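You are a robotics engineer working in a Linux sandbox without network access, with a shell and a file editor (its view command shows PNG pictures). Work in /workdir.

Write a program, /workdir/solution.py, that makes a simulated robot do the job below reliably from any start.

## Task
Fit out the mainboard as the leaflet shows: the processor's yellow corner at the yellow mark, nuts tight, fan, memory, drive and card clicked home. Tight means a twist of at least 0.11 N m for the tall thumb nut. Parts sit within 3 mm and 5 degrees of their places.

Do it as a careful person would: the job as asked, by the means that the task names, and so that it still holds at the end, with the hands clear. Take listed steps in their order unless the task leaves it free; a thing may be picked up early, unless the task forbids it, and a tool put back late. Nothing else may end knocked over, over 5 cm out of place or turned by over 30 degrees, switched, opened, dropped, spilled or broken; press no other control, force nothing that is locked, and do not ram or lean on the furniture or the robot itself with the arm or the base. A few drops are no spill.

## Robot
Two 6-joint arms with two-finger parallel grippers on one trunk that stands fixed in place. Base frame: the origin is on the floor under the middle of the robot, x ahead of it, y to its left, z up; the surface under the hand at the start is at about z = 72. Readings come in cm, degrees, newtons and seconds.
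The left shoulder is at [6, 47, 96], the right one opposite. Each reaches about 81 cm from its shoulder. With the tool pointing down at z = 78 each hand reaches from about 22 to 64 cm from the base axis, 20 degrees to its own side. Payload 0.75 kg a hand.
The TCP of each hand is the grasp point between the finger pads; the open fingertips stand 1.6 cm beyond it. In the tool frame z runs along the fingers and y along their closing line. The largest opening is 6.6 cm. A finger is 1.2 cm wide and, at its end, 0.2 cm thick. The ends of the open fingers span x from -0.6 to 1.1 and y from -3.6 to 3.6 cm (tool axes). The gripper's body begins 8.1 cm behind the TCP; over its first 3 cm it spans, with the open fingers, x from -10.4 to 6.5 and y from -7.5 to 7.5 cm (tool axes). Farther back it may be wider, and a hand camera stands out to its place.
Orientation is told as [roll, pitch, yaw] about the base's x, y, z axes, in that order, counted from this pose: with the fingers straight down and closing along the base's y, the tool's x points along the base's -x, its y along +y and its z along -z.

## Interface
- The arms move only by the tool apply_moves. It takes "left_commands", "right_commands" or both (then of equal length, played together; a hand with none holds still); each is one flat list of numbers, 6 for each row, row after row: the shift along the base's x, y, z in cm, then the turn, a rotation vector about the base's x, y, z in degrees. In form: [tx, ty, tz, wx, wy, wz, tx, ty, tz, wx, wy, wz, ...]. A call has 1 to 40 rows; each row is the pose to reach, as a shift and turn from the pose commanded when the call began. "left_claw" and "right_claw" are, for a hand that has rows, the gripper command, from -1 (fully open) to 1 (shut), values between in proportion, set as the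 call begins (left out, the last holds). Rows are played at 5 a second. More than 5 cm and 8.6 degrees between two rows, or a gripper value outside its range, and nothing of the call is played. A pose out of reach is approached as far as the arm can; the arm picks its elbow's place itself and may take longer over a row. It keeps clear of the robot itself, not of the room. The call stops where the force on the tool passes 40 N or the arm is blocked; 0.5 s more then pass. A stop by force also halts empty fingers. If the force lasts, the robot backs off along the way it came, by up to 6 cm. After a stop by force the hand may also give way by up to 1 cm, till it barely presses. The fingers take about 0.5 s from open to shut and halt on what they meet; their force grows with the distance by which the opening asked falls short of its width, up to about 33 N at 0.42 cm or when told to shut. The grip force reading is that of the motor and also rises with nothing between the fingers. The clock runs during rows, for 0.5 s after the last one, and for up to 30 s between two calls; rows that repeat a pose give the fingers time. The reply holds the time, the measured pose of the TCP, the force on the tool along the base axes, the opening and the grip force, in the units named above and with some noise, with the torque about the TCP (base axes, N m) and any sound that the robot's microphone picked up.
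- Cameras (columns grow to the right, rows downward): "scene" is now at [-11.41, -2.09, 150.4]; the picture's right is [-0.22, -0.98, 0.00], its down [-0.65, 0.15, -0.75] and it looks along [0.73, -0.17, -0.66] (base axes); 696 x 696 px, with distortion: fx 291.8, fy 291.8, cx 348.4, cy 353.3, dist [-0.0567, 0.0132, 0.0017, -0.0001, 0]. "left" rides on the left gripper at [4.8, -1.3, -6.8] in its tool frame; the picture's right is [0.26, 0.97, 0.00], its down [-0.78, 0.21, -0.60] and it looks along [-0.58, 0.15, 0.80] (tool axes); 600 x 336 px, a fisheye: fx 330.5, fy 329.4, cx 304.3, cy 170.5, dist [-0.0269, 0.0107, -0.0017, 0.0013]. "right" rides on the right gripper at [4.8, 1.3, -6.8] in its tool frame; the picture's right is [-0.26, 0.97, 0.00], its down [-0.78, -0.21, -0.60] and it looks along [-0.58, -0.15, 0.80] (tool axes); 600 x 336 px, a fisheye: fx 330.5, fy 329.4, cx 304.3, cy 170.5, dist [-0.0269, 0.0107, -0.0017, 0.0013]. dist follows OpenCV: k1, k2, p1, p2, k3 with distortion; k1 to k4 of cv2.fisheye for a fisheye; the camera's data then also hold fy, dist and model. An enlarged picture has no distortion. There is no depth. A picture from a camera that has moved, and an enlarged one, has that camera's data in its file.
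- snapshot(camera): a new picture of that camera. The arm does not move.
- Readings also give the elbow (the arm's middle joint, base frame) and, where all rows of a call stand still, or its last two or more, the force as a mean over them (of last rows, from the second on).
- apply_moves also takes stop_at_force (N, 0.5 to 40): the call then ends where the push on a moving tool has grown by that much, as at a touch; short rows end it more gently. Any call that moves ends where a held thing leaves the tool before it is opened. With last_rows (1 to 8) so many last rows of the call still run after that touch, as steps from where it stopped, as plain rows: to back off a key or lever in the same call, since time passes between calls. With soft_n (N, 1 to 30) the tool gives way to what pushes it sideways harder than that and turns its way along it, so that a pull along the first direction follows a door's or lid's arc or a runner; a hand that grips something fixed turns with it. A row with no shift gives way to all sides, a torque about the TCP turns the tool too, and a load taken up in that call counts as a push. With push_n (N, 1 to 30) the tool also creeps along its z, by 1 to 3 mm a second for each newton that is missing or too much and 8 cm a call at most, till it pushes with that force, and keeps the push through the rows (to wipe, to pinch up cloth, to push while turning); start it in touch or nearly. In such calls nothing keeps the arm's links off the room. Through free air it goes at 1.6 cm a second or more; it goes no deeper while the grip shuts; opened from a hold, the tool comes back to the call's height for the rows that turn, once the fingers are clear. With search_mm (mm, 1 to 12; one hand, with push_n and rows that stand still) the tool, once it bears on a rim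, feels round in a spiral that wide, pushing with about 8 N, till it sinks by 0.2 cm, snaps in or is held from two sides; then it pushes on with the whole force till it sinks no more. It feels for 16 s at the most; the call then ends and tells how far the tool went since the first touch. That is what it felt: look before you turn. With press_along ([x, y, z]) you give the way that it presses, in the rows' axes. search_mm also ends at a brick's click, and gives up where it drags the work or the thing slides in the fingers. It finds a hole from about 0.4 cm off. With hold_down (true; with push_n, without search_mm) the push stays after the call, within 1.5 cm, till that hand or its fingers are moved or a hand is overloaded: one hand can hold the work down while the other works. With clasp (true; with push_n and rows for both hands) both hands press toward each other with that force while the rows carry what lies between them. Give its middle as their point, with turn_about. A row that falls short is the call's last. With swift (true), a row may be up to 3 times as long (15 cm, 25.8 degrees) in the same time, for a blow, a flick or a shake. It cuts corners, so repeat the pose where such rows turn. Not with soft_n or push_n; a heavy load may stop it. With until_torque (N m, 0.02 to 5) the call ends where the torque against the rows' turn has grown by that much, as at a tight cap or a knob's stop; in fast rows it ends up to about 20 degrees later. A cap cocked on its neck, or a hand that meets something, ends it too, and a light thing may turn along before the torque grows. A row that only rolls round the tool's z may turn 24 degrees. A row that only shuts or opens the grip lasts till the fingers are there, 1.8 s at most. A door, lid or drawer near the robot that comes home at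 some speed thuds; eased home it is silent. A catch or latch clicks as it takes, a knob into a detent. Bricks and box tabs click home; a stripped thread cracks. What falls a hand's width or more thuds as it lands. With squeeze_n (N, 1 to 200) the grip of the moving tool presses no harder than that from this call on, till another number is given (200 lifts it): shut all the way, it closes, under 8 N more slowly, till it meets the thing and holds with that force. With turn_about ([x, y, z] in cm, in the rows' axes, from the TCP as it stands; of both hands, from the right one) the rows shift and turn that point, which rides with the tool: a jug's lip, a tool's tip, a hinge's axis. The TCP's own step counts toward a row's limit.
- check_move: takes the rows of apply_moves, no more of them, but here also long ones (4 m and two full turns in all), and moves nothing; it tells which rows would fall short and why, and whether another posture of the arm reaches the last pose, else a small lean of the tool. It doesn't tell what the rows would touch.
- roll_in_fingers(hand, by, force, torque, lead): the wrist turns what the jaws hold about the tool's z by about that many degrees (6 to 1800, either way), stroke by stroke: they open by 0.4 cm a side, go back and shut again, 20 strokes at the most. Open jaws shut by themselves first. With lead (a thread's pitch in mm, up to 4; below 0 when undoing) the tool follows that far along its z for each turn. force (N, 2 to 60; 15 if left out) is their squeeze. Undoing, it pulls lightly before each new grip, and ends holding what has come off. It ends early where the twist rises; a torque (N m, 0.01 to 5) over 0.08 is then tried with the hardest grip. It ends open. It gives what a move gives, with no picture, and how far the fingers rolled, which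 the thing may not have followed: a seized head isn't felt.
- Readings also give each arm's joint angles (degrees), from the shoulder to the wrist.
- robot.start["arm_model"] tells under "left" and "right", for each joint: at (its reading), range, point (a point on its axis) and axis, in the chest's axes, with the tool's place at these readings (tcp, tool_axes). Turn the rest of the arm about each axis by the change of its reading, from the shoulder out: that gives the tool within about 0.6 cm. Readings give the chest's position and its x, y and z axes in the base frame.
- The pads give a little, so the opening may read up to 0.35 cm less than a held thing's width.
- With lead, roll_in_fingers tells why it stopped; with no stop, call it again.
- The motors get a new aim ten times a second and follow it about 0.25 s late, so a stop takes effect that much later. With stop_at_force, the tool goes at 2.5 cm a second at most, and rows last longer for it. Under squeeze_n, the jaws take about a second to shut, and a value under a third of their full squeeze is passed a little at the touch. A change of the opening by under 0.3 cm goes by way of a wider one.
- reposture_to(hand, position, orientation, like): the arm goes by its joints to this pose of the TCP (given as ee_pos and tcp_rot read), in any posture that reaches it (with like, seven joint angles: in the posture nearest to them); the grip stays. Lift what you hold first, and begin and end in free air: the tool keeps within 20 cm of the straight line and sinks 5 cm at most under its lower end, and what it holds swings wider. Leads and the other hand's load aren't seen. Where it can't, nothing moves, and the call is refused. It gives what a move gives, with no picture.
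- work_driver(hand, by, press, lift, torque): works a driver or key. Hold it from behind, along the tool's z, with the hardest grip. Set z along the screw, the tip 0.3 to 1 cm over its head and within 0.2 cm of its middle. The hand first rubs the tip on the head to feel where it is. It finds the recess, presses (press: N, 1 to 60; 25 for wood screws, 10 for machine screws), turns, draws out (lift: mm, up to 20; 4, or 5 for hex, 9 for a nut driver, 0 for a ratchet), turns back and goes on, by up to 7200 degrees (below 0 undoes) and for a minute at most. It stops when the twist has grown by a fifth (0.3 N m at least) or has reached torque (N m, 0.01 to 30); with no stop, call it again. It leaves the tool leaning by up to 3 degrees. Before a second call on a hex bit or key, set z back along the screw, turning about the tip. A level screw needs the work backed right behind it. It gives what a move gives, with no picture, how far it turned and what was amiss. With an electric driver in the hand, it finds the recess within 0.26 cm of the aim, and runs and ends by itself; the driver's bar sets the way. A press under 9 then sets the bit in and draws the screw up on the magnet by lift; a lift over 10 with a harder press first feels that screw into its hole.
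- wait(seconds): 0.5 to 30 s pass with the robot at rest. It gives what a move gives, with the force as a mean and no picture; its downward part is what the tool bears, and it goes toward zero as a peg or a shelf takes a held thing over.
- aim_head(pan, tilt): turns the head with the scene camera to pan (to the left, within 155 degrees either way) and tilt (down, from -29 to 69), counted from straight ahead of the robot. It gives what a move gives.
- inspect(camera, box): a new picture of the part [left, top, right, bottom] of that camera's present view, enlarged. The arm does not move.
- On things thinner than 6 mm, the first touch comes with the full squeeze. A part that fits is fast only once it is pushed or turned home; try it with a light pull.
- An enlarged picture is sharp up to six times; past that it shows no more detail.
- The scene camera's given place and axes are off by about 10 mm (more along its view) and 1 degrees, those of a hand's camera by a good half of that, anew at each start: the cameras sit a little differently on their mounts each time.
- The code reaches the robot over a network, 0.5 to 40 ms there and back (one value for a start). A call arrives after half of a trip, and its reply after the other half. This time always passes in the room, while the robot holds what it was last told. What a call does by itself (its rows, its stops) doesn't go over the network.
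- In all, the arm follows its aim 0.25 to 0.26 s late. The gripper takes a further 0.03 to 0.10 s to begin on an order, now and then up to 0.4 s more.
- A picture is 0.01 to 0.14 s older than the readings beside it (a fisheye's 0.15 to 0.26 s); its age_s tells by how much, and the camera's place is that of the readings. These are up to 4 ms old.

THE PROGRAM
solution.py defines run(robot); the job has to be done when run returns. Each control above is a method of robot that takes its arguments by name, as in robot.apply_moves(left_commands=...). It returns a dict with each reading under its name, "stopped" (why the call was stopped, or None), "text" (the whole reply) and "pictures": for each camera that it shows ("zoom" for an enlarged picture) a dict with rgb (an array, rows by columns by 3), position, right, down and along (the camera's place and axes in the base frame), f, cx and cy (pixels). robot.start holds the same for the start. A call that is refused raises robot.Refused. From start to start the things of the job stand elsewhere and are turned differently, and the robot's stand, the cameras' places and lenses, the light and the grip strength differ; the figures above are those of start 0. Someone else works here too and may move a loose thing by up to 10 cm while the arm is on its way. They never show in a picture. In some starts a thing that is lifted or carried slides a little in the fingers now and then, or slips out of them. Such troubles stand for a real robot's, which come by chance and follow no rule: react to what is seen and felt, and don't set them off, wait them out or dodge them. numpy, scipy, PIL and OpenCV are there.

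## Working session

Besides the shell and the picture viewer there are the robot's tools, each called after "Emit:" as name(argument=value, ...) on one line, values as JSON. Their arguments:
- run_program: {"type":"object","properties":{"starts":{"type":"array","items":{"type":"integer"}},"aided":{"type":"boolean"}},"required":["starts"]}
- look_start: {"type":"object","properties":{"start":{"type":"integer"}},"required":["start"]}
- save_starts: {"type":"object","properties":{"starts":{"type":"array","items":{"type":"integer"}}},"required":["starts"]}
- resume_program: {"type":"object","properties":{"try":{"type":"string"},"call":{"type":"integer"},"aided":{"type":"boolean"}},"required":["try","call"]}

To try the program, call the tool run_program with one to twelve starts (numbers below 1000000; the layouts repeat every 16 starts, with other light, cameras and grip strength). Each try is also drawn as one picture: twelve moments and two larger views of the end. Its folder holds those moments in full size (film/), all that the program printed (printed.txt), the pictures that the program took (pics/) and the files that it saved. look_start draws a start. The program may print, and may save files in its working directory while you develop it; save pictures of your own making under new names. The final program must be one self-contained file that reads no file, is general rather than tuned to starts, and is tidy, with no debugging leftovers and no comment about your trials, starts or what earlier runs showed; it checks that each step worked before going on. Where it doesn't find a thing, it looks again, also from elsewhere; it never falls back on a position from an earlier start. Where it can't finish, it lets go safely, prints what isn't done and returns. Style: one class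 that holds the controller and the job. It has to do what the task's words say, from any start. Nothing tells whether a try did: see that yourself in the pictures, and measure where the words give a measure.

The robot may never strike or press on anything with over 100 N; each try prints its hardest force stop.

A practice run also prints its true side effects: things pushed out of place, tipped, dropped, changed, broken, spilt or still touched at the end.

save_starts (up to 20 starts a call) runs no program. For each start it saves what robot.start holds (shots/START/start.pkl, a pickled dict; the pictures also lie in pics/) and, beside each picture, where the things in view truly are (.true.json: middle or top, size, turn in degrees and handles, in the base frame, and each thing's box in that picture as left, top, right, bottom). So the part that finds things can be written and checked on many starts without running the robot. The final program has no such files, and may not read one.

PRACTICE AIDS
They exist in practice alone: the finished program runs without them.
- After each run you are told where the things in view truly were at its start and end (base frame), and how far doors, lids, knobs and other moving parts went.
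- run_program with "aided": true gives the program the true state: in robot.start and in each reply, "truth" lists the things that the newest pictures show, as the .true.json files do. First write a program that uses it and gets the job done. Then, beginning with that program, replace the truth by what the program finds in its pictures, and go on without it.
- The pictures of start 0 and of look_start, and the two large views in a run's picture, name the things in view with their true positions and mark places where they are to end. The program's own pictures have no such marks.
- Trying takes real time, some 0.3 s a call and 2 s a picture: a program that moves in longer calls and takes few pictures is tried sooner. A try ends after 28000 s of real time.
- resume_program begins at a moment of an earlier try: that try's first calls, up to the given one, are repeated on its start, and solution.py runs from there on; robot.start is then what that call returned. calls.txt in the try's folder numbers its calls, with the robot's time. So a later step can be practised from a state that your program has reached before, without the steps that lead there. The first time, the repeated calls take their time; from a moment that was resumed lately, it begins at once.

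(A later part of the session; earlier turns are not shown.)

```bash
cd /workdir; cat src/e_*.py; cat dev/harness.py dev/fake.py dev/t28.py dev/t17.py solution.py
```

```text
# ---------------------------------------------------------------- the arms' kinematics

DOWN = np.diag([-1.0, 1.0, -1.0])
JOINTS = [0, 1, 3, 4, 5, 6]


def arm_of(model, chest):
    """An arm's joint axes, ranges and link lengths, from the robot's description of it."""
    points, axes = place(chest, np.array(model['point'])[JOINTS]), unit(np.array(model['axis'])[JOINTS]) @ chest[:3, :3].T
    at, tool = np.array(model['at'])[JOINTS], chest @ pose(model['tcp'], np.transpose(model['tool_axes']))
    upper, fore = points[2] - points[1], points[4] - points[2]
    return Record(shoulder=points[1], sense=np.sign(axes[0, 2]), range=np.array(model['range'])[JOINTS],
                  upper=np.linalg.norm(upper), fore=np.linalg.norm(fore), hand=np.linalg.norm(tool[:3, 3] - points[4]),
                  crank=np.arccos(unit(upper) @ unit(fore)) / DEG - at[2])


def forward(arm, q):
    """The tool's pose at joint angles q, and the joints' places and axes."""
    s = arm.sense
    links = [(0, s * Z, q[0]), (0, Y, q[1] - arm.crank), (arm.upper, Y, q[2] + arm.crank),
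             (0, s * Z, q[3]), (arm.fore, Y, q[4]), (0, s * Z, q[5])]
    T, points, axes = pose(arm.shoulder), [], []
    for length, axis, angle in links:
        T = T @ pose(length * Z, axis * angle)
        points.append(T[:3, 3])
        axes.append(T[:3, :3] @ axis)
    return T @ pose(arm.hand * Z), np.array(points), np.array(axes)


def jacobian(arm, q):
    """The tool's step (cm, degrees) for a degree of each joint."""
    T, points, axes = forward(arm, q)
    return np.r_[np.cross(axes, T[:3, 3] - points).T * DEG, axes.T]


def inverse(arm, T, offsets=0):
    """Joint readings for tool poses (elbow up), and by how many degrees they stay clear of limits and full stretch."""
    wrist = T[..., :3, 3] - arm.hand * T[..., :3, 2] - arm.shoulder
    out, up = np.hypot(wrist[..., 0], wrist[..., 1]), wrist[..., 2]
    fold = (out ** 2 + up ** 2 - arm.upper ** 2 - arm.fore ** 2) / (2 * arm.upper * arm.fore)
    bend = np.arccos(fold.clip(-1, 1))
    swing = np.arctan2(wrist[..., 1], wrist[..., 0])
    lean = np.arctan2(out, up) - np.arctan2(arm.fore * np.sin(bend), arm.upper + arm.fore * np.cos(bend))
    fore = Rotation.from_euler('ZY', np.stack([swing, lean + bend], -1).reshape(-1, 2)).as_matrix()
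    rest = np.swapaxes(fore, 1, 2).reshape(*swing.shape, 3, 3) @ T[..., :3, :3]
    q = np.stack([arm.sense * swing, lean + arm.crank * DEG, bend - arm.crank * DEG,
                  arm.sense * np.arctan2(rest[..., 1, 2], rest[..., 0, 2]), np.arccos(rest[..., 2, 2].clip(-1, 1)),
                  arm.sense * np.arctan2(rest[..., 2, 1], -rest[..., 2, 0])], -1) / DEG - offsets
    room = np.minimum(q - arm.range[:, 0], arm.range[:, 1] - q).min(-1)
    trunk = np.linalg.norm((wrist + arm.shoulder)[..., :2], axis=-1)
    room = np.minimum.reduce([room, bend / DEG - 8 - 100 * (fold - 1).clip(0), q[..., 4] - 12, 100 - np.abs(q[..., 3]),
                              3 * (trunk - 21)])
    return q, room


def approach(tool):
    """The axes by which a tool comes to a thing: across its closing line, along that line, and up at right angles to it."""
    up = unit(Z - tool[:3, 1] * tool[2, 1])
    return np.c_[np.cross(tool[:3, 1], up), tool[:3, 1], up]


# ---------------------------------------------------------------- how the parts are held, and where they go

SCREW_TRAVEL, NUT_GRIP, NUT_GAP = .43, 2.85, 2.5


def pinches(tip, closing, width, most, approach=-Z, cost=0.0, aside=()):
    """Tool poses in a part's frame, pitched about the closing line, with the fingertips' lowest corner at tip or aside of it."""
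    found = []
    for y in (closing, -closing):
        for pitch in np.arange(-most, most + 1, 5):
            z = place(pose(turn=y * pitch), approach)
            turn = np.c_[np.cross(y, z), y, z]
            at = np.array(tip) - approach * 0.5 * abs(np.sin(pitch * DEG)) - turn @ TIP
            for shift in (0, *aside, *np.negative(aside)):
                found.append(Record(pose=pose(at + shift * np.cross(y, approach), turn), width=width,
                                    pitch=pitch, shift=shift,  #DEV
                                    gap=min(OPEN, width + 1.2), cost=cost + (pitch / 20) ** 2 + (shift / 1.5) ** 2))
    return found


def part(name, solids, turns, home, places, entry, weight, grasps, lying=(), clicks=False, skew=0):
    """A kind of part. It looks the same after each of `turns` turns, and meets its place `entry` above the seat.

    It may also rest in the `lying` turns, and may be taken askew by `skew` degrees, as the fingers set it straight."""
    form = shape(solids)
    grasps = [g for g in grasps if apart(form, np.eye(4), place(g.pose, gripper_points(min(OPEN, g.width + 1)))) > 0.1]
    tilted = [(pose(turn=15 * axis) @ pose(turn=turn))[:3, :3] for turn in (0 * Z, *lying) for axis in (X, -X, Y, -Y)]
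    return Record(name=name, form=form, skin=skin(form), grasps=grasps, places=[pose(at) for at in places], clicks=clicks,
                  turns=np.array([pose(turn=360 * k / turns * Z) for k in range(turns)]), home=home,
                  rests=[([0 * Z], 360 / turns), (lying, 360), (tilted, 360)], entry=entry, weight=weight, skew=skew,
                  stands=home[1, 3] > 0)


def parts():
    """The kinds of parts, in the leaflet's order."""
    seat, slots = np.array([*SOCKET, BOARD_TOP + .4]), BOARD_TOP + .2
    cooler, pedestal = seat + .45 * Z, pose((*PEDESTAL, KIT_TOP + 1))

    def both(tip, width, most, **more):
        return pinches(tip, X, width, most, **more) + pinches(tip, Y, width, most, **more)

    return [
        part('processor', processor(), 1, pedestal, [seat], .3, .3, both((0, 0, .02), 3.75, 35), skew=20),
        part('heatsink', heatsink(), 2, pedestal, [cooler], 1.35, 2, both((0, 0, 1), 5.64, 45, aside=[1.4]), skew=15),
        part('nut', nut(), 24, pedestal, [cooler + (x, y, .45 + SCREW_TRAVEL) for x, y in square(*STUDS)], .5, .3,
             pinches((0, 0, 2.75), Y, 1.6, 55), [82 * Y]),
        part('fan', fan(), 4, pedestal, [cooler + 2.4 * Z], .5, .3, pinches((0, 0, .3), Y, 5, 40), clicks=True, skew=25),
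        part('stick', stick(), 1, pose((*STICK_HOLDERS[0], KIT_TOP), -90 * Z), [(*at, slots) for at in MEMORY_SLOTS], .6, .3,
             pinches((0, 0, 2.2), Y, .7, 30, aside=[1.6])
             + [g for k in (1, -1) for g in pinches((0, .25 * k, 1.8), Z, 3.6, 35, k * Y, aside=[1.6, 3.2])],
             [90 * X, -90 * X], True),
        part('drive', drive(), 1, pose((*DRIVE_HOLDER, KIT_TOP)), [(*DRIVE_PORT, slots)], .6, .1,
             pinches((0, 0, 2.2), X, .8, 30) + pinches((0, 0, 2.2), Y, 2.6, 55, cost=.5), [90 * Y], True),
        part('card', card(), 1, pose((*CARD_HOLDER, KIT_TOP)), [(*CARD_SLOT, slots)], .6, 1.5,
             pinches((-.67, 0, 4.4), X, 1.5, 30, aside=[1.6, 3]) + pinches((-.55, 0, 3.1), Z, 6.2, 35, -X, aside=[1.6, 3])
             + pinches((-.3, 0, 3.6), Z, 4.66, 35, X, aside=[1.6, 3]), [-90 * Y, 90 * Y], True)]
exec(open('/workdir/dev/lib.py').read())
exec(compile(''.join(open(f).read() for f in sorted(glob.glob('/workdir/src/[f-y]_*.py'))), 'fitter', 'exec'))
import traceback
class Proxy:
    def __init__(s, robot):
        s.robot, s.start, s.Refused, s.log, s.n = robot, robot.start, robot.Refused, [], 0
        s.file = open('log.txt', 'w'); s.t0 = time.time(); s.now = robot.start.get('time_s', 0)
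    def say(s, *a): print(f'[{s.n} {s.now:.0f}s]', *a, file=s.file, flush=True)
    def __getattr__(s, name):
        def call(**k):
            r = getattr(s.robot, name)(**k); s.n += 1; s.now = r.get('time_s', s.now)
            s.log.append((name, k, {a: b for a, b in r.items() if a != 'pictures'}))
            if name not in ('snapshot', 'inspect'):
                odd = [l for l in r['text'].split('\n') if not l.startswith(('time_s', 'left_', 'right_', 'chest', 'head pan', 'left joints allow', 'right joints allow'))]
                odd = [l.replace('(the readings are from after the stop); the commanded pose is now the measured one', '') for l in odd if l and not l.startswith('stops so far')]
                if odd: s.say(name, odd)
            return r
        return call
def truth_things(f, truth):
    b = np.array([t['centre'] for t in truth if t['name'] == 'test mainboard'][0]); B = pose([b[0], b[1], 72])
    return B, [(KIND[t['name']], inv(B) @ true_pose(t), t) for t in truth if t['name'] in KIND]
def _say(self, *a): self.robot.say(*a)
def _show(self, view, thing=None, T=None):
    things = [(self.board, np.eye(4))] + ([(thing.form, T)] if thing is not None else []) + ([view.jaws] if view.jaws else [])
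    cv2.imwrite(f'ov_{self.robot.n:04d}.jpg', overlay(view, things, self.in_the_way(view, thing)[:-1] + self.bench[1:], s=1, count=400), [1, 92])
Fitter.say, Fitter.show = _say, _show
def _nut_truth(self, thing):
    if not getattr(self.robot, 'watch', False): return ''
    x = [x for x in self.robot.snapshot(camera=self.move.hand.side)['truth'] if x['name'] == 'tall thumb nut']
    p = place(inv(self.base), thing.pose[:3, 3]); a = min(x, key=lambda a: np.linalg.norm(np.array(a['centre']) - p), default=None)
    return a and (a['centre'], a['yaw'])
Fitter.nut_truth = _nut_truth
def checkpoint(f, name=''):
    class Pk(pickle.Pickler):
        def persistent_id(s, o):
            for k in f.kinds:
                if o is k: return ('kind', k.name)
                if o is k.form: return ('form', k.name)
    d = {k: v for k, v in f.__dict__.items() if k not in ('robot', 'bench', 'room', 'board', 'kit', 'kinds')}
    for v in [f.scene] + [h.camera for h in f.hands]: v.blurred = {}; v.rgb = np.zeros(v.rgb.shape, np.uint8)
    d['reply'] = {k: v for k, v in f.reply.items() if k != 'pictures'}
    import gzip
    with gzip.open(f'state_{f.robot.n}.pkl', 'wb') as o: Pk(o).dump(d)
    f.say('checkpoint', name)
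def restore(R, run, call):
    import gzip
    f = Fitter.__new__(Fitter); f.kinds = parts(); K = {k.name: k for k in f.kinds}
    class Up(pickle.Unpickler):
        def persistent_load(s, p): return K[p[1]] if p[0] == 'kind' else K[p[1]].form
    f.__dict__.update(Up(gzip.open(glob.glob(f'/workdir/runs/{run}*/state_{call}.pkl')[0], 'rb')).load())
    f.robot = R; R.n = call; R.now = f.reply['time_s']
    f.board, f.kit, f.room = shape(mainboard()), shape(kit_board()), shape(surroundings(), 50); f.bench = [(f.board, np.eye(4)), (f.kit, np.eye(4))]
    return f
def aided_start(R):
    f = Fitter(R); B, TH = truth_things(f, R.start['truth']); f.base = inv(B)
    for k, T, t in TH: next(x for x in f.things if x.kind.name == k and x.pose is None).pose = T
    return f
exec(open('/workdir/dev/harness.py').read())
class Fake:
    """kinematic stand-in, no pictures"""
    Refused=RuntimeError
    def __init__(s,k):
        s.start=pickle.load(open(f'/workdir/shots/{k}/start.pkl','rb')); s.start['truth']=truth_of(k); s.r=dict(s.start); s.r['text']=''; s.r['stopped']=None; s.cmd={h:tool_of(s.r,h) for h in ('left','right')}; s.t=0
    def apply_moves(s,**k):
        n=0
        for h in s.cmd:
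            if h+'_commands' in k:
                rows=np.reshape(k[h+'_commands'],(-1,6)); n=len(rows); P=[s.cmd[h]]+[nudge(s.cmd[h],r) for r in rows]
                d=np.array([step_to(b,a) for a,b in zip(P,P[1:])]); m=3 if k.get('swift') else 1
                assert np.linalg.norm(d[:,:3],axis=1).max()<5*m and np.linalg.norm(d[:,3:],axis=1).max()<8.6*m,d
                s.cmd[h]=P[-1]; s.r[h+'_ee_pos']=P[-1][:3,3]; s.r[h+'_tcp_rot']=Rotation.from_matrix(P[-1][:3,:3]@DOWN).as_euler('xyz',degrees=True)
        s.t+=n*.2+.5; s.r['time_s']=s.t; return dict(s.r)
    def reposture_to(s,**k): return dict(s.r)
    def snapshot(s,camera): return dict(pictures={camera:s.start['pictures'][camera]|dict(rgb=np.zeros((336,600,3)))})
    def inspect(s,camera,box): return dict(pictures={'zoom':s.start['pictures'][camera]|dict(rgb=np.zeros((336,600,3)))})
if __name__=='__main__':
    os.makedirs('/tmp/fake',exist_ok=True); os.chdir('/tmp/fake'); exec(open('/workdir/solution.py').read()); r=Fake(int(sys.argv[1])); run(r); print(r.t)
# the survey on stored pictures, then plans
exec(open('/workdir/dev/fake.py').read().split("if __name__")[0])
os.makedirs('/tmp/fake',exist_ok=True); os.chdir('/tmp/fake')
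def pic(f): c=json.load(open(f[:-4]+'.json')); c['rgb']=cv2.imread(f)[...,::-1]; return c
for k in map(int,sys.argv[1:]):
    d=glob.glob(f'/workdir/runs/02[78]_start{k}')[0]; R=Fake(k%16); Zs=sorted(glob.glob(d+'/pics/*zoom.png'))
    R.snapshot=lambda camera: dict(pictures={'scene':pic(sorted(glob.glob(d+'/pics/*scene.png'))[-1])})
    R.inspect=lambda camera,box: dict(pictures={'zoom':pic(Zs.pop(0))})
    f=Fitter(Proxy(R)); log=[]; f.say=lambda *a: log.append(a); t0=time.time()
    b=[t for t in truth_of(k) if t['name']=='test mainboard'][0]['centre']; s=''
    try: f.survey(f.find_board())
    except Exception as e: s+=repr(e)+str(log[-3:])
    sc=[a[-1] for a in log if a[0]=='search']
    for t in f.things:
        if t.pose is None: continue
        C=np.array([np.array(x['centre'])-[b[0],b[1],72] for x in truth_of(k) if KIND.get(x['name'])==t.kind.name]); e=C-place(t.pose,t.form.centre); e=e[np.linalg.norm(e,axis=1).argmin()]
        if np.linalg.norm(e)>.25: s+=f' {t.kind.name} {e}'
    print(k,f'{log[0][1]:.2f}',step_to(inv(f.base),pose((b[0],b[1],72)))[[0,1,5]],sc,s,round(time.time()-t0),flush=True)
    pickle.dump([t.pose for t in f.things],open(f'/workdir/dev/found_{k%16}.pkl','wb'))
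exec(open('/workdir/dev/fake.py').read().split("if __name__")[0])
os.makedirs('/tmp/fake',exist_ok=True); os.chdir('/tmp/fake')
for k in map(int,sys.argv[1:]):
    f=aided_start(Proxy(Fake(k))); out=[]; t0=time.time()
    for kind in f.kinds:
        for t,goal in zip([t for t in f.things if t.kind is kind],kind.places):
            s=kind.name[:4]+' '
            for i in range(3):
                m=f.plan(t,goal)
                if m is None: s+='NONE'; break
                s+=f'{m.hand.side[0]}{m.grasp.pitch}({m.cost:.1f})'; t.pose=m.to
                if m.last: break
                s+=f'>{m.to[0,3]:.0f},{m.to[1,3]:.0f}>'
            t.pose=goal; out.append(s)
    print(k,' | '.join(out),round(time.time()-t0,1))
exec(open('/workdir/dev/harness.py').read())
def run(robot):
    R=Proxy(robot); f=aided_start(R)
    for h in f.hands: f.take_over(h)
    f.command([(h,f.sweep(h,h.q,f.joints(h,f.parking(h))[0])) for h in f.hands])
    f.scene=view_of(R.snapshot(camera='scene')['pictures']['scene']); f.scene.pose=f.base@f.scene.pose
    for y in (0,29,-29): f.scene_picture(np.array([(-3+a,y+b,z) for a,b in square(16,17) for z in (0,4)]))
```

```bash
cd /workdir; cat src/f_class.py
```

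```text
# ---------------------------------------------------------------- the controller and the job

# What keeps the joints from their aims: their sag and their dead bands (degrees), the arm's weight and a load (N).
LAG = np.r_[0, -.7, np.zeros(4), .14, 1.2, .3, .08, .16, .11, 4, 0]
LAG_DOUBT = np.r_[.03, .5, .3, .3, .3, .05, .04, .15, .07, .04, .05, .04, 2, 0]
LAG_DRIFT = np.r_[.04, .35, .2, .2, .2, .05, .02, .12, .04, .02, .02, .02, 0, 0]
LOAD = 13
STIFFNESS = np.array([3.2, 4.5, 4.5, 1, 1, .3])
DETOUR = 4
# What is unknown of each arm: its base's pose, its joints' zeros, its camera's mount, and a rest that varies with posture.
BASE, ZEROS, MOUNT_ERROR, REST = (slice(k, k + 6) for k in (0, 6, 12, 18))
ERRORS = np.r_[1.2, 1.2, 1.2, .2, .2, 1.2, 1.5, 1, 1, 3, 2, 3, .4, .4, .8, .6, .6, .6, .07, .07, .07, .2, .2, .2]


class Fitter:
    """Fits out the mainboard. It works in the mainboard's frame, and learns each arm's errors from its pictures."""

    def __init__(self, robot):
        self.robot, self.reply = robot, robot.start
        self.scene, self.base, self.snaps, self.move = None, np.eye(4), 0, None
        self.board, self.kit, self.room = shape(mainboard()), shape(kit_board()), shape(surroundings(), 50)
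        self.bench = [(self.board, np.eye(4)), (self.kit, np.eye(4))]
        self.kinds = parts()
        self.things = [Record(kind=kind, form=kind.form, pose=None, near=kind.home[:3, 3], grip=None, done=False)
                       for kind in self.kinds for _ in kind.places]
        chest = pose(self.reply['chest position'], np.transpose(self.reply['chest axes']))
        self.left, self.right = self.hands = [self.new_hand(side, chest) for side in ('left', 'right')]

    def new_hand(self, side, chest):
        arm, camera = arm_of(self.reply['arm_model'][side], chest), view_of(self.reply['pictures'][side])
        tool = self.read_tool(side)
        return Record(side=side, arm=arm, camera=camera, mount=inv(tool) @ camera.pose, aim=tool,
                      q=inverse(arm, tool)[0], row=None, lag=LAG.copy(), lag_doubt=np.diag(LAG_DOUBT ** 2),
                      gap=OPEN, grasp=None, held=None, source=None, error=np.zeros(24), doubt=np.diag(ERRORS ** 2), seen_at=np.zeros(6))

    # ------------------------------------------------------------ where the hands are

    def read_tool(self, side):
        turn = Rotation.from_euler('xyz', self.reply[side + '_tcp_rot'], degrees=True).as_matrix()
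        return pose(self.reply[side + '_ee_pos'], turn @ DOWN)

    def tool(self, hand, q=None, error=None):
        """The true pose of the tool at the given (or present) joint readings."""
        q, error = hand.q if q is None else q, hand.error if error is None else error
        return offset(error[BASE]) @ self.base @ nudge(forward(hand.arm, q + error[ZEROS])[0], error[REST])

    def joints(self, hand, T):
        """The joint readings at which the tool truly is at T, and the room that the arm has there."""
        flange = nudge(inv(offset(hand.error[BASE]) @ self.base) @ T, -hand.error[REST])
        return inverse(hand.arm, flange, hand.error[ZEROS])

    def eye(self, hand, error=None):
        """The pose of the hand's camera in the tool's frame."""
        return hand.mount @ offset((hand.error if error is None else error)[MOUNT_ERROR])

    # ------------------------------------------------------------ moving

    def command(self, paths, **options):
        """Plays rows of joint aims for one hand or both; tells why they were stopped, if they were."""
        length = max(len(path) for _, path in paths)
        for first in range(0, length, 40):
            for hand, path in paths:
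                aims = [forward(hand.arm, path[min(k, len(path) - 1)])[0] for k in range(first, min(first + 40, length))]
                options[hand.side + '_commands'] = np.ravel([step_to(T, hand.aim) for T in aims]).tolist()
                options[hand.side + '_claw'] = 1 - 2 * hand.gap / OPEN
                hand.aim, hand.row = aims[-1], path[-1]
            self.take_in(self.robot.apply_moves(**options))
            stopped = self.reply['stopped'] or 'out of reach' in self.reply['text'] and 'out of reach'
            if stopped or 'push_n' in options:
                for hand, _ in paths:
                    self.take_over(hand)
            if stopped:
                return stopped

    def take_in(self, reply):
        self.reply, self.snaps = reply, self.snaps + ('snap' in reply['text'].partition('heard:')[2])
        for hand in self.hands:
            hand.q = inverse(hand.arm, self.read_tool(hand.side))[0]

    def take_over(self, hand):
        """Sets the commanded pose anew, to the one at which the arm rests where it is."""
        hand.row, before = self.aim_for(hand, hand.q), hand.q
        hand.aim = forward(hand.arm, hand.row)[0]
        turn = Rotation.from_matrix(hand.aim[:3, :3] @ DOWN).as_euler('xyz', degrees=True)
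        self.take_in(self.robot.reposture_to(hand=hand.side, position=hand.aim[:3, 3].tolist(), orientation=turn.tolist(),
                                             like=self.reply[hand.side + '_joint angles']))
        self.say('took over', hand.q - before)  #DEV

    def lag_terms(self, hand, q, heading):
        """How each cause of lag adds to the lead that the joints need at q, going the way of heading."""
        lift = jacobian(hand.arm, q)[2] / (100 * DEG * STIFFNESS)
        return np.c_[np.eye(6), np.diag(heading * np.ones(6)), lift, lift]

    def aim_for(self, hand, q, heading=0):
        return q + self.lag_terms(hand, q, heading) @ hand.lag

    def lead_rows(self, hand, path, exact):
        """Rows that draw the joints along a path in spite of their lag; exact ones take up the slack first."""
        steps = np.diff([hand.q, *path], axis=0)
        headings = np.sign(steps) * (np.abs(steps).sum(0) / 0.1).clip(0, 1)
        rows = [self.aim_for(hand, q, heading) for q, heading in zip(path, headings)]
        before = [self.aim_for(hand, hand.q, headings[0])] * exact
        return before + rows + rows[-1:] * (2 if exact else 3), headings[-1]

    def follow(self, hand, path, exact=False):
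        """Moves through free air along joint rows, comes to rest with the joints unloaded, and learns their lag."""
        rows, heading = self.lead_rows(hand, path, exact)
        drift = np.abs(path[-1] - hand.q).max() / 60 + 0.01
        stopped = self.command([(hand, rows + [self.aim_for(hand, path[-1])])])
        if stopped:
            raise RuntimeError(stopped)
        hand.lag_doubt += np.diag(LAG_DRIFT ** 2) * drift
        terms = self.lag_terms(hand, path[-1], heading)
        slopes = inv(jacobian(hand.arm, path[-1]))
        noise = slopes @ spread(.05, .12) @ slopes.T + np.diag((0.08 if exact else 0.2) ** 2 + 100 * (np.abs(heading) < 1))
        gain = hand.lag_doubt @ terms.T @ inv(terms @ hand.lag_doubt @ terms.T + noise)
        hand.lag = hand.lag + gain @ (path[-1] - hand.q)
        hand.lag_doubt = hand.lag_doubt - gain @ terms @ hand.lag_doubt
        self.say('    follow', int(exact), len(path), 'miss', place(self.tool(hand), TIP) - place(self.tool(hand, path[-1]), TIP), 'dq', hand.q - path[-1], heading.round(1), 'lag', hand.lag[[1, 2, 3, 4, 7, 8, 12]])  #DEV

    def straight(self, hand, goal, speed, start=None):
        """Joint rows for a straight line of the tool, at a speed in cm a second."""
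        start = self.tool(hand) if start is None else start
        step = step_to(goal, start)
        count = int(max(np.linalg.norm(step[:3]) * 5 / speed, np.linalg.norm(step[3:]) / 6)) + 1
        return self.joints(hand, np.array([nudge(start, step * (k + 1) / count) for k in range(count)]))[0]

    def slide(self, hand, goal, speed=4):
        return self.follow(hand, self.straight(hand, goal, speed), exact=speed < 10)

    def come_down(self, hand, goal, point, within):
        """Lowers the tool to a pose, again if need be, till a point of it is within bounds along the axes of approach."""
        axes = approach(goal)
        for _ in range(4):
            if (self.tool(hand) - goal)[:3, 3] @ axes[:, 2] < 0.2:
                self.slide(hand, shifted(goal, 0.7 * axes[:, 2]))
            self.slide(hand, goal)
            miss = np.linalg.norm((place(goal, point) - place(self.tool(hand), point)) @ axes / within)
            if miss < 1:
                break
        return miss

    def sweep(self, hand, start, end):
        """Joint rows between two postures, as few as the limits on a row allow."""
        for count in range(int(np.abs(end - start).max() / 12) + 1, 200):
            path = np.linspace(start, end, count + 1)
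            poses = [forward(hand.arm, q)[0] for q in path]
            steps = np.array([step_to(b, a) for a, b in zip(poses, poses[1:])])
            if np.linalg.norm(steps[:, :3], axis=1).max() < 3.2 and np.linalg.norm(steps[:, 3:], axis=1).max() < 7:
                return path[1:]

    def standing(self, but=None):
        """The shapes and poses of all that stands on the table."""
        return self.bench + [(thing.form, thing.pose) for thing in self.things if thing.pose is not None and thing is not but]

    def clearance(self, points, but=None, wide=1.0):
        return min(distance(form, T, points, wide) for form, T in [(self.room, np.eye(4)), *self.standing(but)])

    def body(self, hand):
        """Points on the gripper and on what it holds, in the tool's frame."""
        points = gripper_points(self.opening(hand))
        return points if hand.held is None else np.r_[points, place(hand.held.grip, hand.held.kind.skin)]

    def within_reach(self, hand, T):
        """T, drawn toward the shoulder as far as the arm needs."""
        inward = unit((place(self.base, hand.arm.shoulder) - T[:3, 3]) * [1, 1, 0])
        tries = np.array([shifted(T, inward * k) for k in np.arange(0, 15, .25)])
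        return tries[np.argmax(self.joints(hand, tries)[1] > 0)]

    def route(self, hand, goal):
        """Joint rows to a pose, as low as keeps the gripper and its load clear on the way."""
        start, body, best = self.tool(hand), self.body(hand), None
        wanted = min(1.2, *(0.8 * self.clearance(place(T, body), wide=2.5) for T in (start, goal)))
        low, high = sorted((start[2, 3], goal[2, 3]))
        for level in (low, high, high + 3, high + 6, high + 10, high + 15):
            up, over = (self.within_reach(hand, shifted(T, max(level - T[2, 3], 0) * Z)) for T in (start, goal))
            path = list(self.sweep(hand, *self.joints(hand, np.array([up, over]))[0]))
            if level > start[2, 3]:
                path = [*self.straight(hand, up, 12), *path]
            if level > goal[2, 3]:
                path = [*path, *self.straight(hand, goal, 12, over)]
            clear = min(self.clearance(place(self.tool(hand, q), body), wide=2.5) for q in path)
            if best is None or clear > best[0]:
                best = clear, np.array(path)
            if clear >= wanted:
                break
        return best[1]

    def parking(self, hand):
        return self.base @ pose(hand.arm.shoulder + [19, 0, 4], DOWN)

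    def park(self, *hands):
        self.command([(hand, self.route(hand, self.parking(hand))) for hand in hands])

    def travel(self, hand, goal):
        """Goes to a pose in free air, after the other hand has made room."""
        other = self.other(hand)
        if other.held is None and np.linalg.norm(step_to(self.tool(other), self.parking(other))[:3]) > 8:
            self.park(other)
        return self.follow(hand, self.route(hand, goal))

    def other(self, hand):
        return self.left if hand is self.right else self.right

    # ------------------------------------------------------------ seeing

    def picture(self, hand, points=None):
        """A picture from a hand's camera, enlarged about the given points, with the camera's pose as known."""
        hand.camera.pose = self.tool(hand) @ self.eye(hand)
        if points is None:
            view = view_of(self.robot.snapshot(camera=hand.side)['pictures'][hand.side])
        else:
            view = view_of(self.robot.inspect(camera=hand.side, box=frame(hand.camera, points))['pictures']['zoom'])
        view.pose, view.gain = hand.camera.pose, hand.camera.gain
        return view

    def learn(self, hand, where, find):
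        """Corrects the arm's errors from a shape that is found in a picture, and whose pose there depends on them."""
        prior = where(hand.error)
        slopes = np.transpose([step_to(where(hand.error + 0.01 * e), prior) / 0.01 for e in np.eye(24)])
        cov = slopes @ hand.doubt @ slopes.T + spread(0.01, 0.05)
        found = find(prior, cov)
        self.say('learn', round(found.support, 2), round(found.seen), step_to(found.pose, prior))  #DEV
        if found.support < 0.5:
            return False
        gain = hand.doubt @ slopes.T @ inv(cov)
        for _ in range(3):
            hand.error = hand.error + gain @ step_to(found.pose, where(hand.error)) * 0.97
        hand.doubt = hand.doubt - gain @ (cov - found.cov) @ gain.T
        return True

    def find_fingers(self, hand, views):
        """Learns how the camera sits on the hand from the pose of the open fingers that suits all the views best."""
        jaws, backdrop = shape(fingers(OPEN)), [(shape([box(500, 500, (60, 61), WHITE)], 1000), np.eye(4))]
        for view in views:
            view.pose = hand.mount

        def find(prior, cov):
            guesses = [fit(view, jaws, prior, cov, backdrop, 6).pose for view in views]
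            rounds = [[refine(view, jaws, guess, prior, cov, backdrop, (3, 2)) for view in views] for guess in guesses]
            return max(max(rounds, key=lambda fits: sum(f.support for f in fits)), key=lambda f: f.support)

        return self.learn(hand, lambda error: hand.mount @ inv(self.eye(hand, error)), find)

    def look(self, hand, points=None):
        """Takes a picture and, if the mainboard is in it, sharpens what is known of the hand's pose."""
        view = self.picture(hand, points)
        kept = np.exp(-np.abs(hand.q - hand.seen_at).max() / 25 - 0.05)
        fading = np.r_[np.ones(18), np.full(6, kept)]
        hand.error, hand.seen_at = hand.error * fading, hand.q
        hand.doubt = hand.doubt * np.outer(fading, fading) + np.diag((1 - fading ** 2) * ERRORS ** 2)
        jaws, view.placed = shape(fingers(self.opening(hand))), False
        view.jaws = jaws, self.tool(hand)
        others = self.in_the_way(view)
        edges = outline(view, self.board, np.eye(4), others, count=200)
        if (np.abs(edges.points[:, :2]).max(1) < 11).sum() * edges.gap > 1000:
            for _ in range(2):
                view.placed = self.learn(hand, lambda error: view.pose @ inv(self.tool(hand, None, error) @ self.eye(hand, error)),
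                                         lambda prior, cov: fit(view, self.board, prior, cov, others))
                if view.placed:
                    break
                hand.doubt[REST, REST] += spread(0.3, 1)
        view.pose = hand.camera.pose = self.tool(hand) @ self.eye(hand)
        view.jaws = jaws, self.tool(hand)
        balance(view, self.bench, self.in_the_way(view))
        hand.camera.gain = view.gain
        return view

    def vantage(self, hand, target, away, twist=0):
        """A pose from which the hand's camera sees a point from about so far away, or None."""
        eye, out = self.eye(hand)[:3, 3], target - place(self.base, hand.arm.shoulder)
        poses, costs = [], []
        for lean in (0, 15, 30, 45):
            for roll in (0, -30, 30, -60, 60):
                turn = pose(turn=np.arctan2(out[1], out[0]) / DEG * Z) @ pose(turn=-lean * Y) @ pose(turn=DOWN)
                turn = turn @ pose(turn=(twist + roll) * Z)
                for extra in (0, 4, 8, 14):
                    poses.append(shifted(turn, target - place(turn, eye + unit(TIP + X - eye) * (away + extra))))
                    costs.append(lean / 30 + abs(roll) / 30 + extra / 4)
        costs, body = costs + self.reach_cost(hand, np.array(poses)), self.body(hand)
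        return next((poses[k] for k in np.argsort(costs)
                     if np.isfinite(costs[k]) and self.clearance(place(poses[k], body)) > 2.9), None)

    def calibrate(self, hand):
        """Looks at the fingers, and at the mainboard from several sides, till the arm's errors are known."""
        views, seen = [view_of(self.robot.start['pictures'][hand.side]), self.picture(hand)], 0
        for twist, away in ((-50, 24), (50, 19), (0, 21), (-80, 20), (80, 23)):
            self.travel(hand, self.vantage(hand, BOARD_TOP * Z, away, twist))
            if views and self.find_fingers(hand, views + [self.picture(hand)]):
                views = []
            seen += not views and self.look(hand).placed
            if seen == 2:
                return
        raise RuntimeError(f"the {hand.side} camera doesn't find the mainboard")

    def opening(self, hand):
        return hand.gap if hand.held is None else self.reply[hand.side + '_finger_gap']

    def holder(self, thing):
        return next((hand for hand in self.hands if hand.held is thing), None)

    def pose_of(self, thing):
        holder = self.holder(thing)
        return thing.pose if holder is None else self.tool(holder) @ thing.grip

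    def in_the_way(self, view, but=None):
        """The shapes that may hide something in a view."""
        found = [(thing.form, self.pose_of(thing)) for thing in self.things if thing is not but]
        found += [(shape(gripper(self.opening(hand)), 9), self.tool(hand)) for hand in self.hands
                  if hand.held and view.pose is not hand.camera.pose]
        found = [(form, T) for form, T in found
                 if T is not None and in_picture(view, project(view, place(T, form.corners)), -20).any()]
        return found + ([view.jaws] if view.jaws else [])

    # ------------------------------------------------------------ finding the mainboard and the parts

    def scene_view(self, middle):
        """An enlarged picture from the head of the region round a point."""
        box = frame(self.scene, middle + [(x, y, z) for x, y in square(16, 17) for z in (-1, 3)])
        view = view_of(self.robot.inspect(camera='scene', box=box)['pictures']['zoom'])
        view.pose, view.gain, view.middle = self.scene.pose, self.scene.gain, middle
        return view

    def find_board(self):
        """Sets up the mainboard's frame from the head's pictures, and gives the pictures."""
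        for pan in (None, 0, -25, 25):
            if pan is not None:
                self.take_in(self.robot.aim_head(pan=pan, tilt=50))
            self.scene = view_of(self.robot.snapshot(camera='scene')['pictures']['scene'])
            found = search(self.scene, self.board, [0 * Z], 360, np.array([45, 0, TABLE + KIT_TOP]), 40)
            self.say('board', found.score)  #DEV
            if found.score > 0.15:
                break
        else:
            raise RuntimeError("the mainboard isn't in sight")
        given, bench, cov, views = self.scene.pose, shape(mainboard() + kit_board()), spread(1, 1.5), []
        for middle in REGIONS:
            self.scene.pose = inv(found.pose) @ self.scene.pose
            views.append(self.scene_view(middle))
            found = fit(views[-1], bench, np.eye(4), cov)
            cov = found.cov
        self.scene.pose = inv(found.pose) @ self.scene.pose
        level = pose(turn=step_to(given, self.scene.pose)[5] * Z)
        ray = -place(level, self.scene.pose[:3, 3])
        self.base = inv(shifted(level, given[:3, 3] + ray * (TABLE - given[2, 3]) / ray[2]))
        for view in views:
            view.pose = self.scene.pose
        return views

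    def lookouts(self, near, views):
        """Ever more pictures in which a thing may be: the given ones, one round where it was, and some from the hands."""
        yield from sorted(views, key=lambda view: np.linalg.norm(view.middle - near))
        yield self.scene_view(near)
        for middle in (near, *(region - 6 * X for region in REGIONS)):
            hand = min(self.hands, key=lambda hand: np.linalg.norm(place(self.base, hand.arm.shoulder) - middle))
            hand.gap, outlook = OPEN, self.vantage(hand, middle, 32)
            if outlook is not None:
                self.travel(hand, outlook)
                yield Record(**vars(self.look(hand)), middle=middle)

    def come_to_rest(self, thing, T, view):
        """Settles how far from the camera a thing is: it stands in a holder or rests on what is under it."""
        ray = place(T, thing.form.centre) - view.pose[:3, 3]
        low = shifted(T, ray * (KIT_TOP - T[2, 3]) / ray[2])
        if T[2, 2] > 0.99 and np.linalg.norm(HOLDERS - low[:2, 3], axis=1).min() < 0.6:
            return pose(low[:3, 3], step_to(T, np.eye(4))[5] * Z)
        return lower_along(thing.form, T, ray, height_map(self.standing(thing)))

    def find(self, thing, views):
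        """Looks for a thing in one picture after another."""
        for view in self.lookouts(thing.near, views):
            for turns, period in thing.kind.rests:
                found = search(view, thing.form, turns, period, view.middle, 20, self.in_the_way(view, thing))
                self.say('search', thing.kind.name, view.middle, len(turns), round(float(found.score), 2))  #DEV
                if found.score > 0.2:
                    thing.pose = self.come_to_rest(thing, found.pose, view)
                    self.say('found', thing.pose[:3, 3], step_to(thing.pose, np.eye(4))[3:])  #DEV
                    return
        raise RuntimeError(f"a {thing.kind.name} isn't in sight")

    def survey(self, views):
        """Finds the parts that have yet to be fitted, and checks those that were found before."""
        for view in views:
            balance(view, self.bench, self.in_the_way(view))
        self.scene.gain = views[0].gain
        loose = [thing for thing in self.things if not thing.done]
        for thing in loose:
            if thing.pose is not None:
                thing.near = np.r_[thing.pose[:2, 3], KIT_TOP]
                view = min(views, key=lambda view: np.linalg.norm(view.middle - thing.near))
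                found = judge(view, thing.form, thing.pose, spread(0.4, 1), spread(0.6, 8), self.in_the_way(view, thing))
                thing.pose = self.come_to_rest(thing, found.pose, view) if found.score > 0.2 else None
        for thing in loose:
            if thing.pose is None:
                self.find(thing, views)
```

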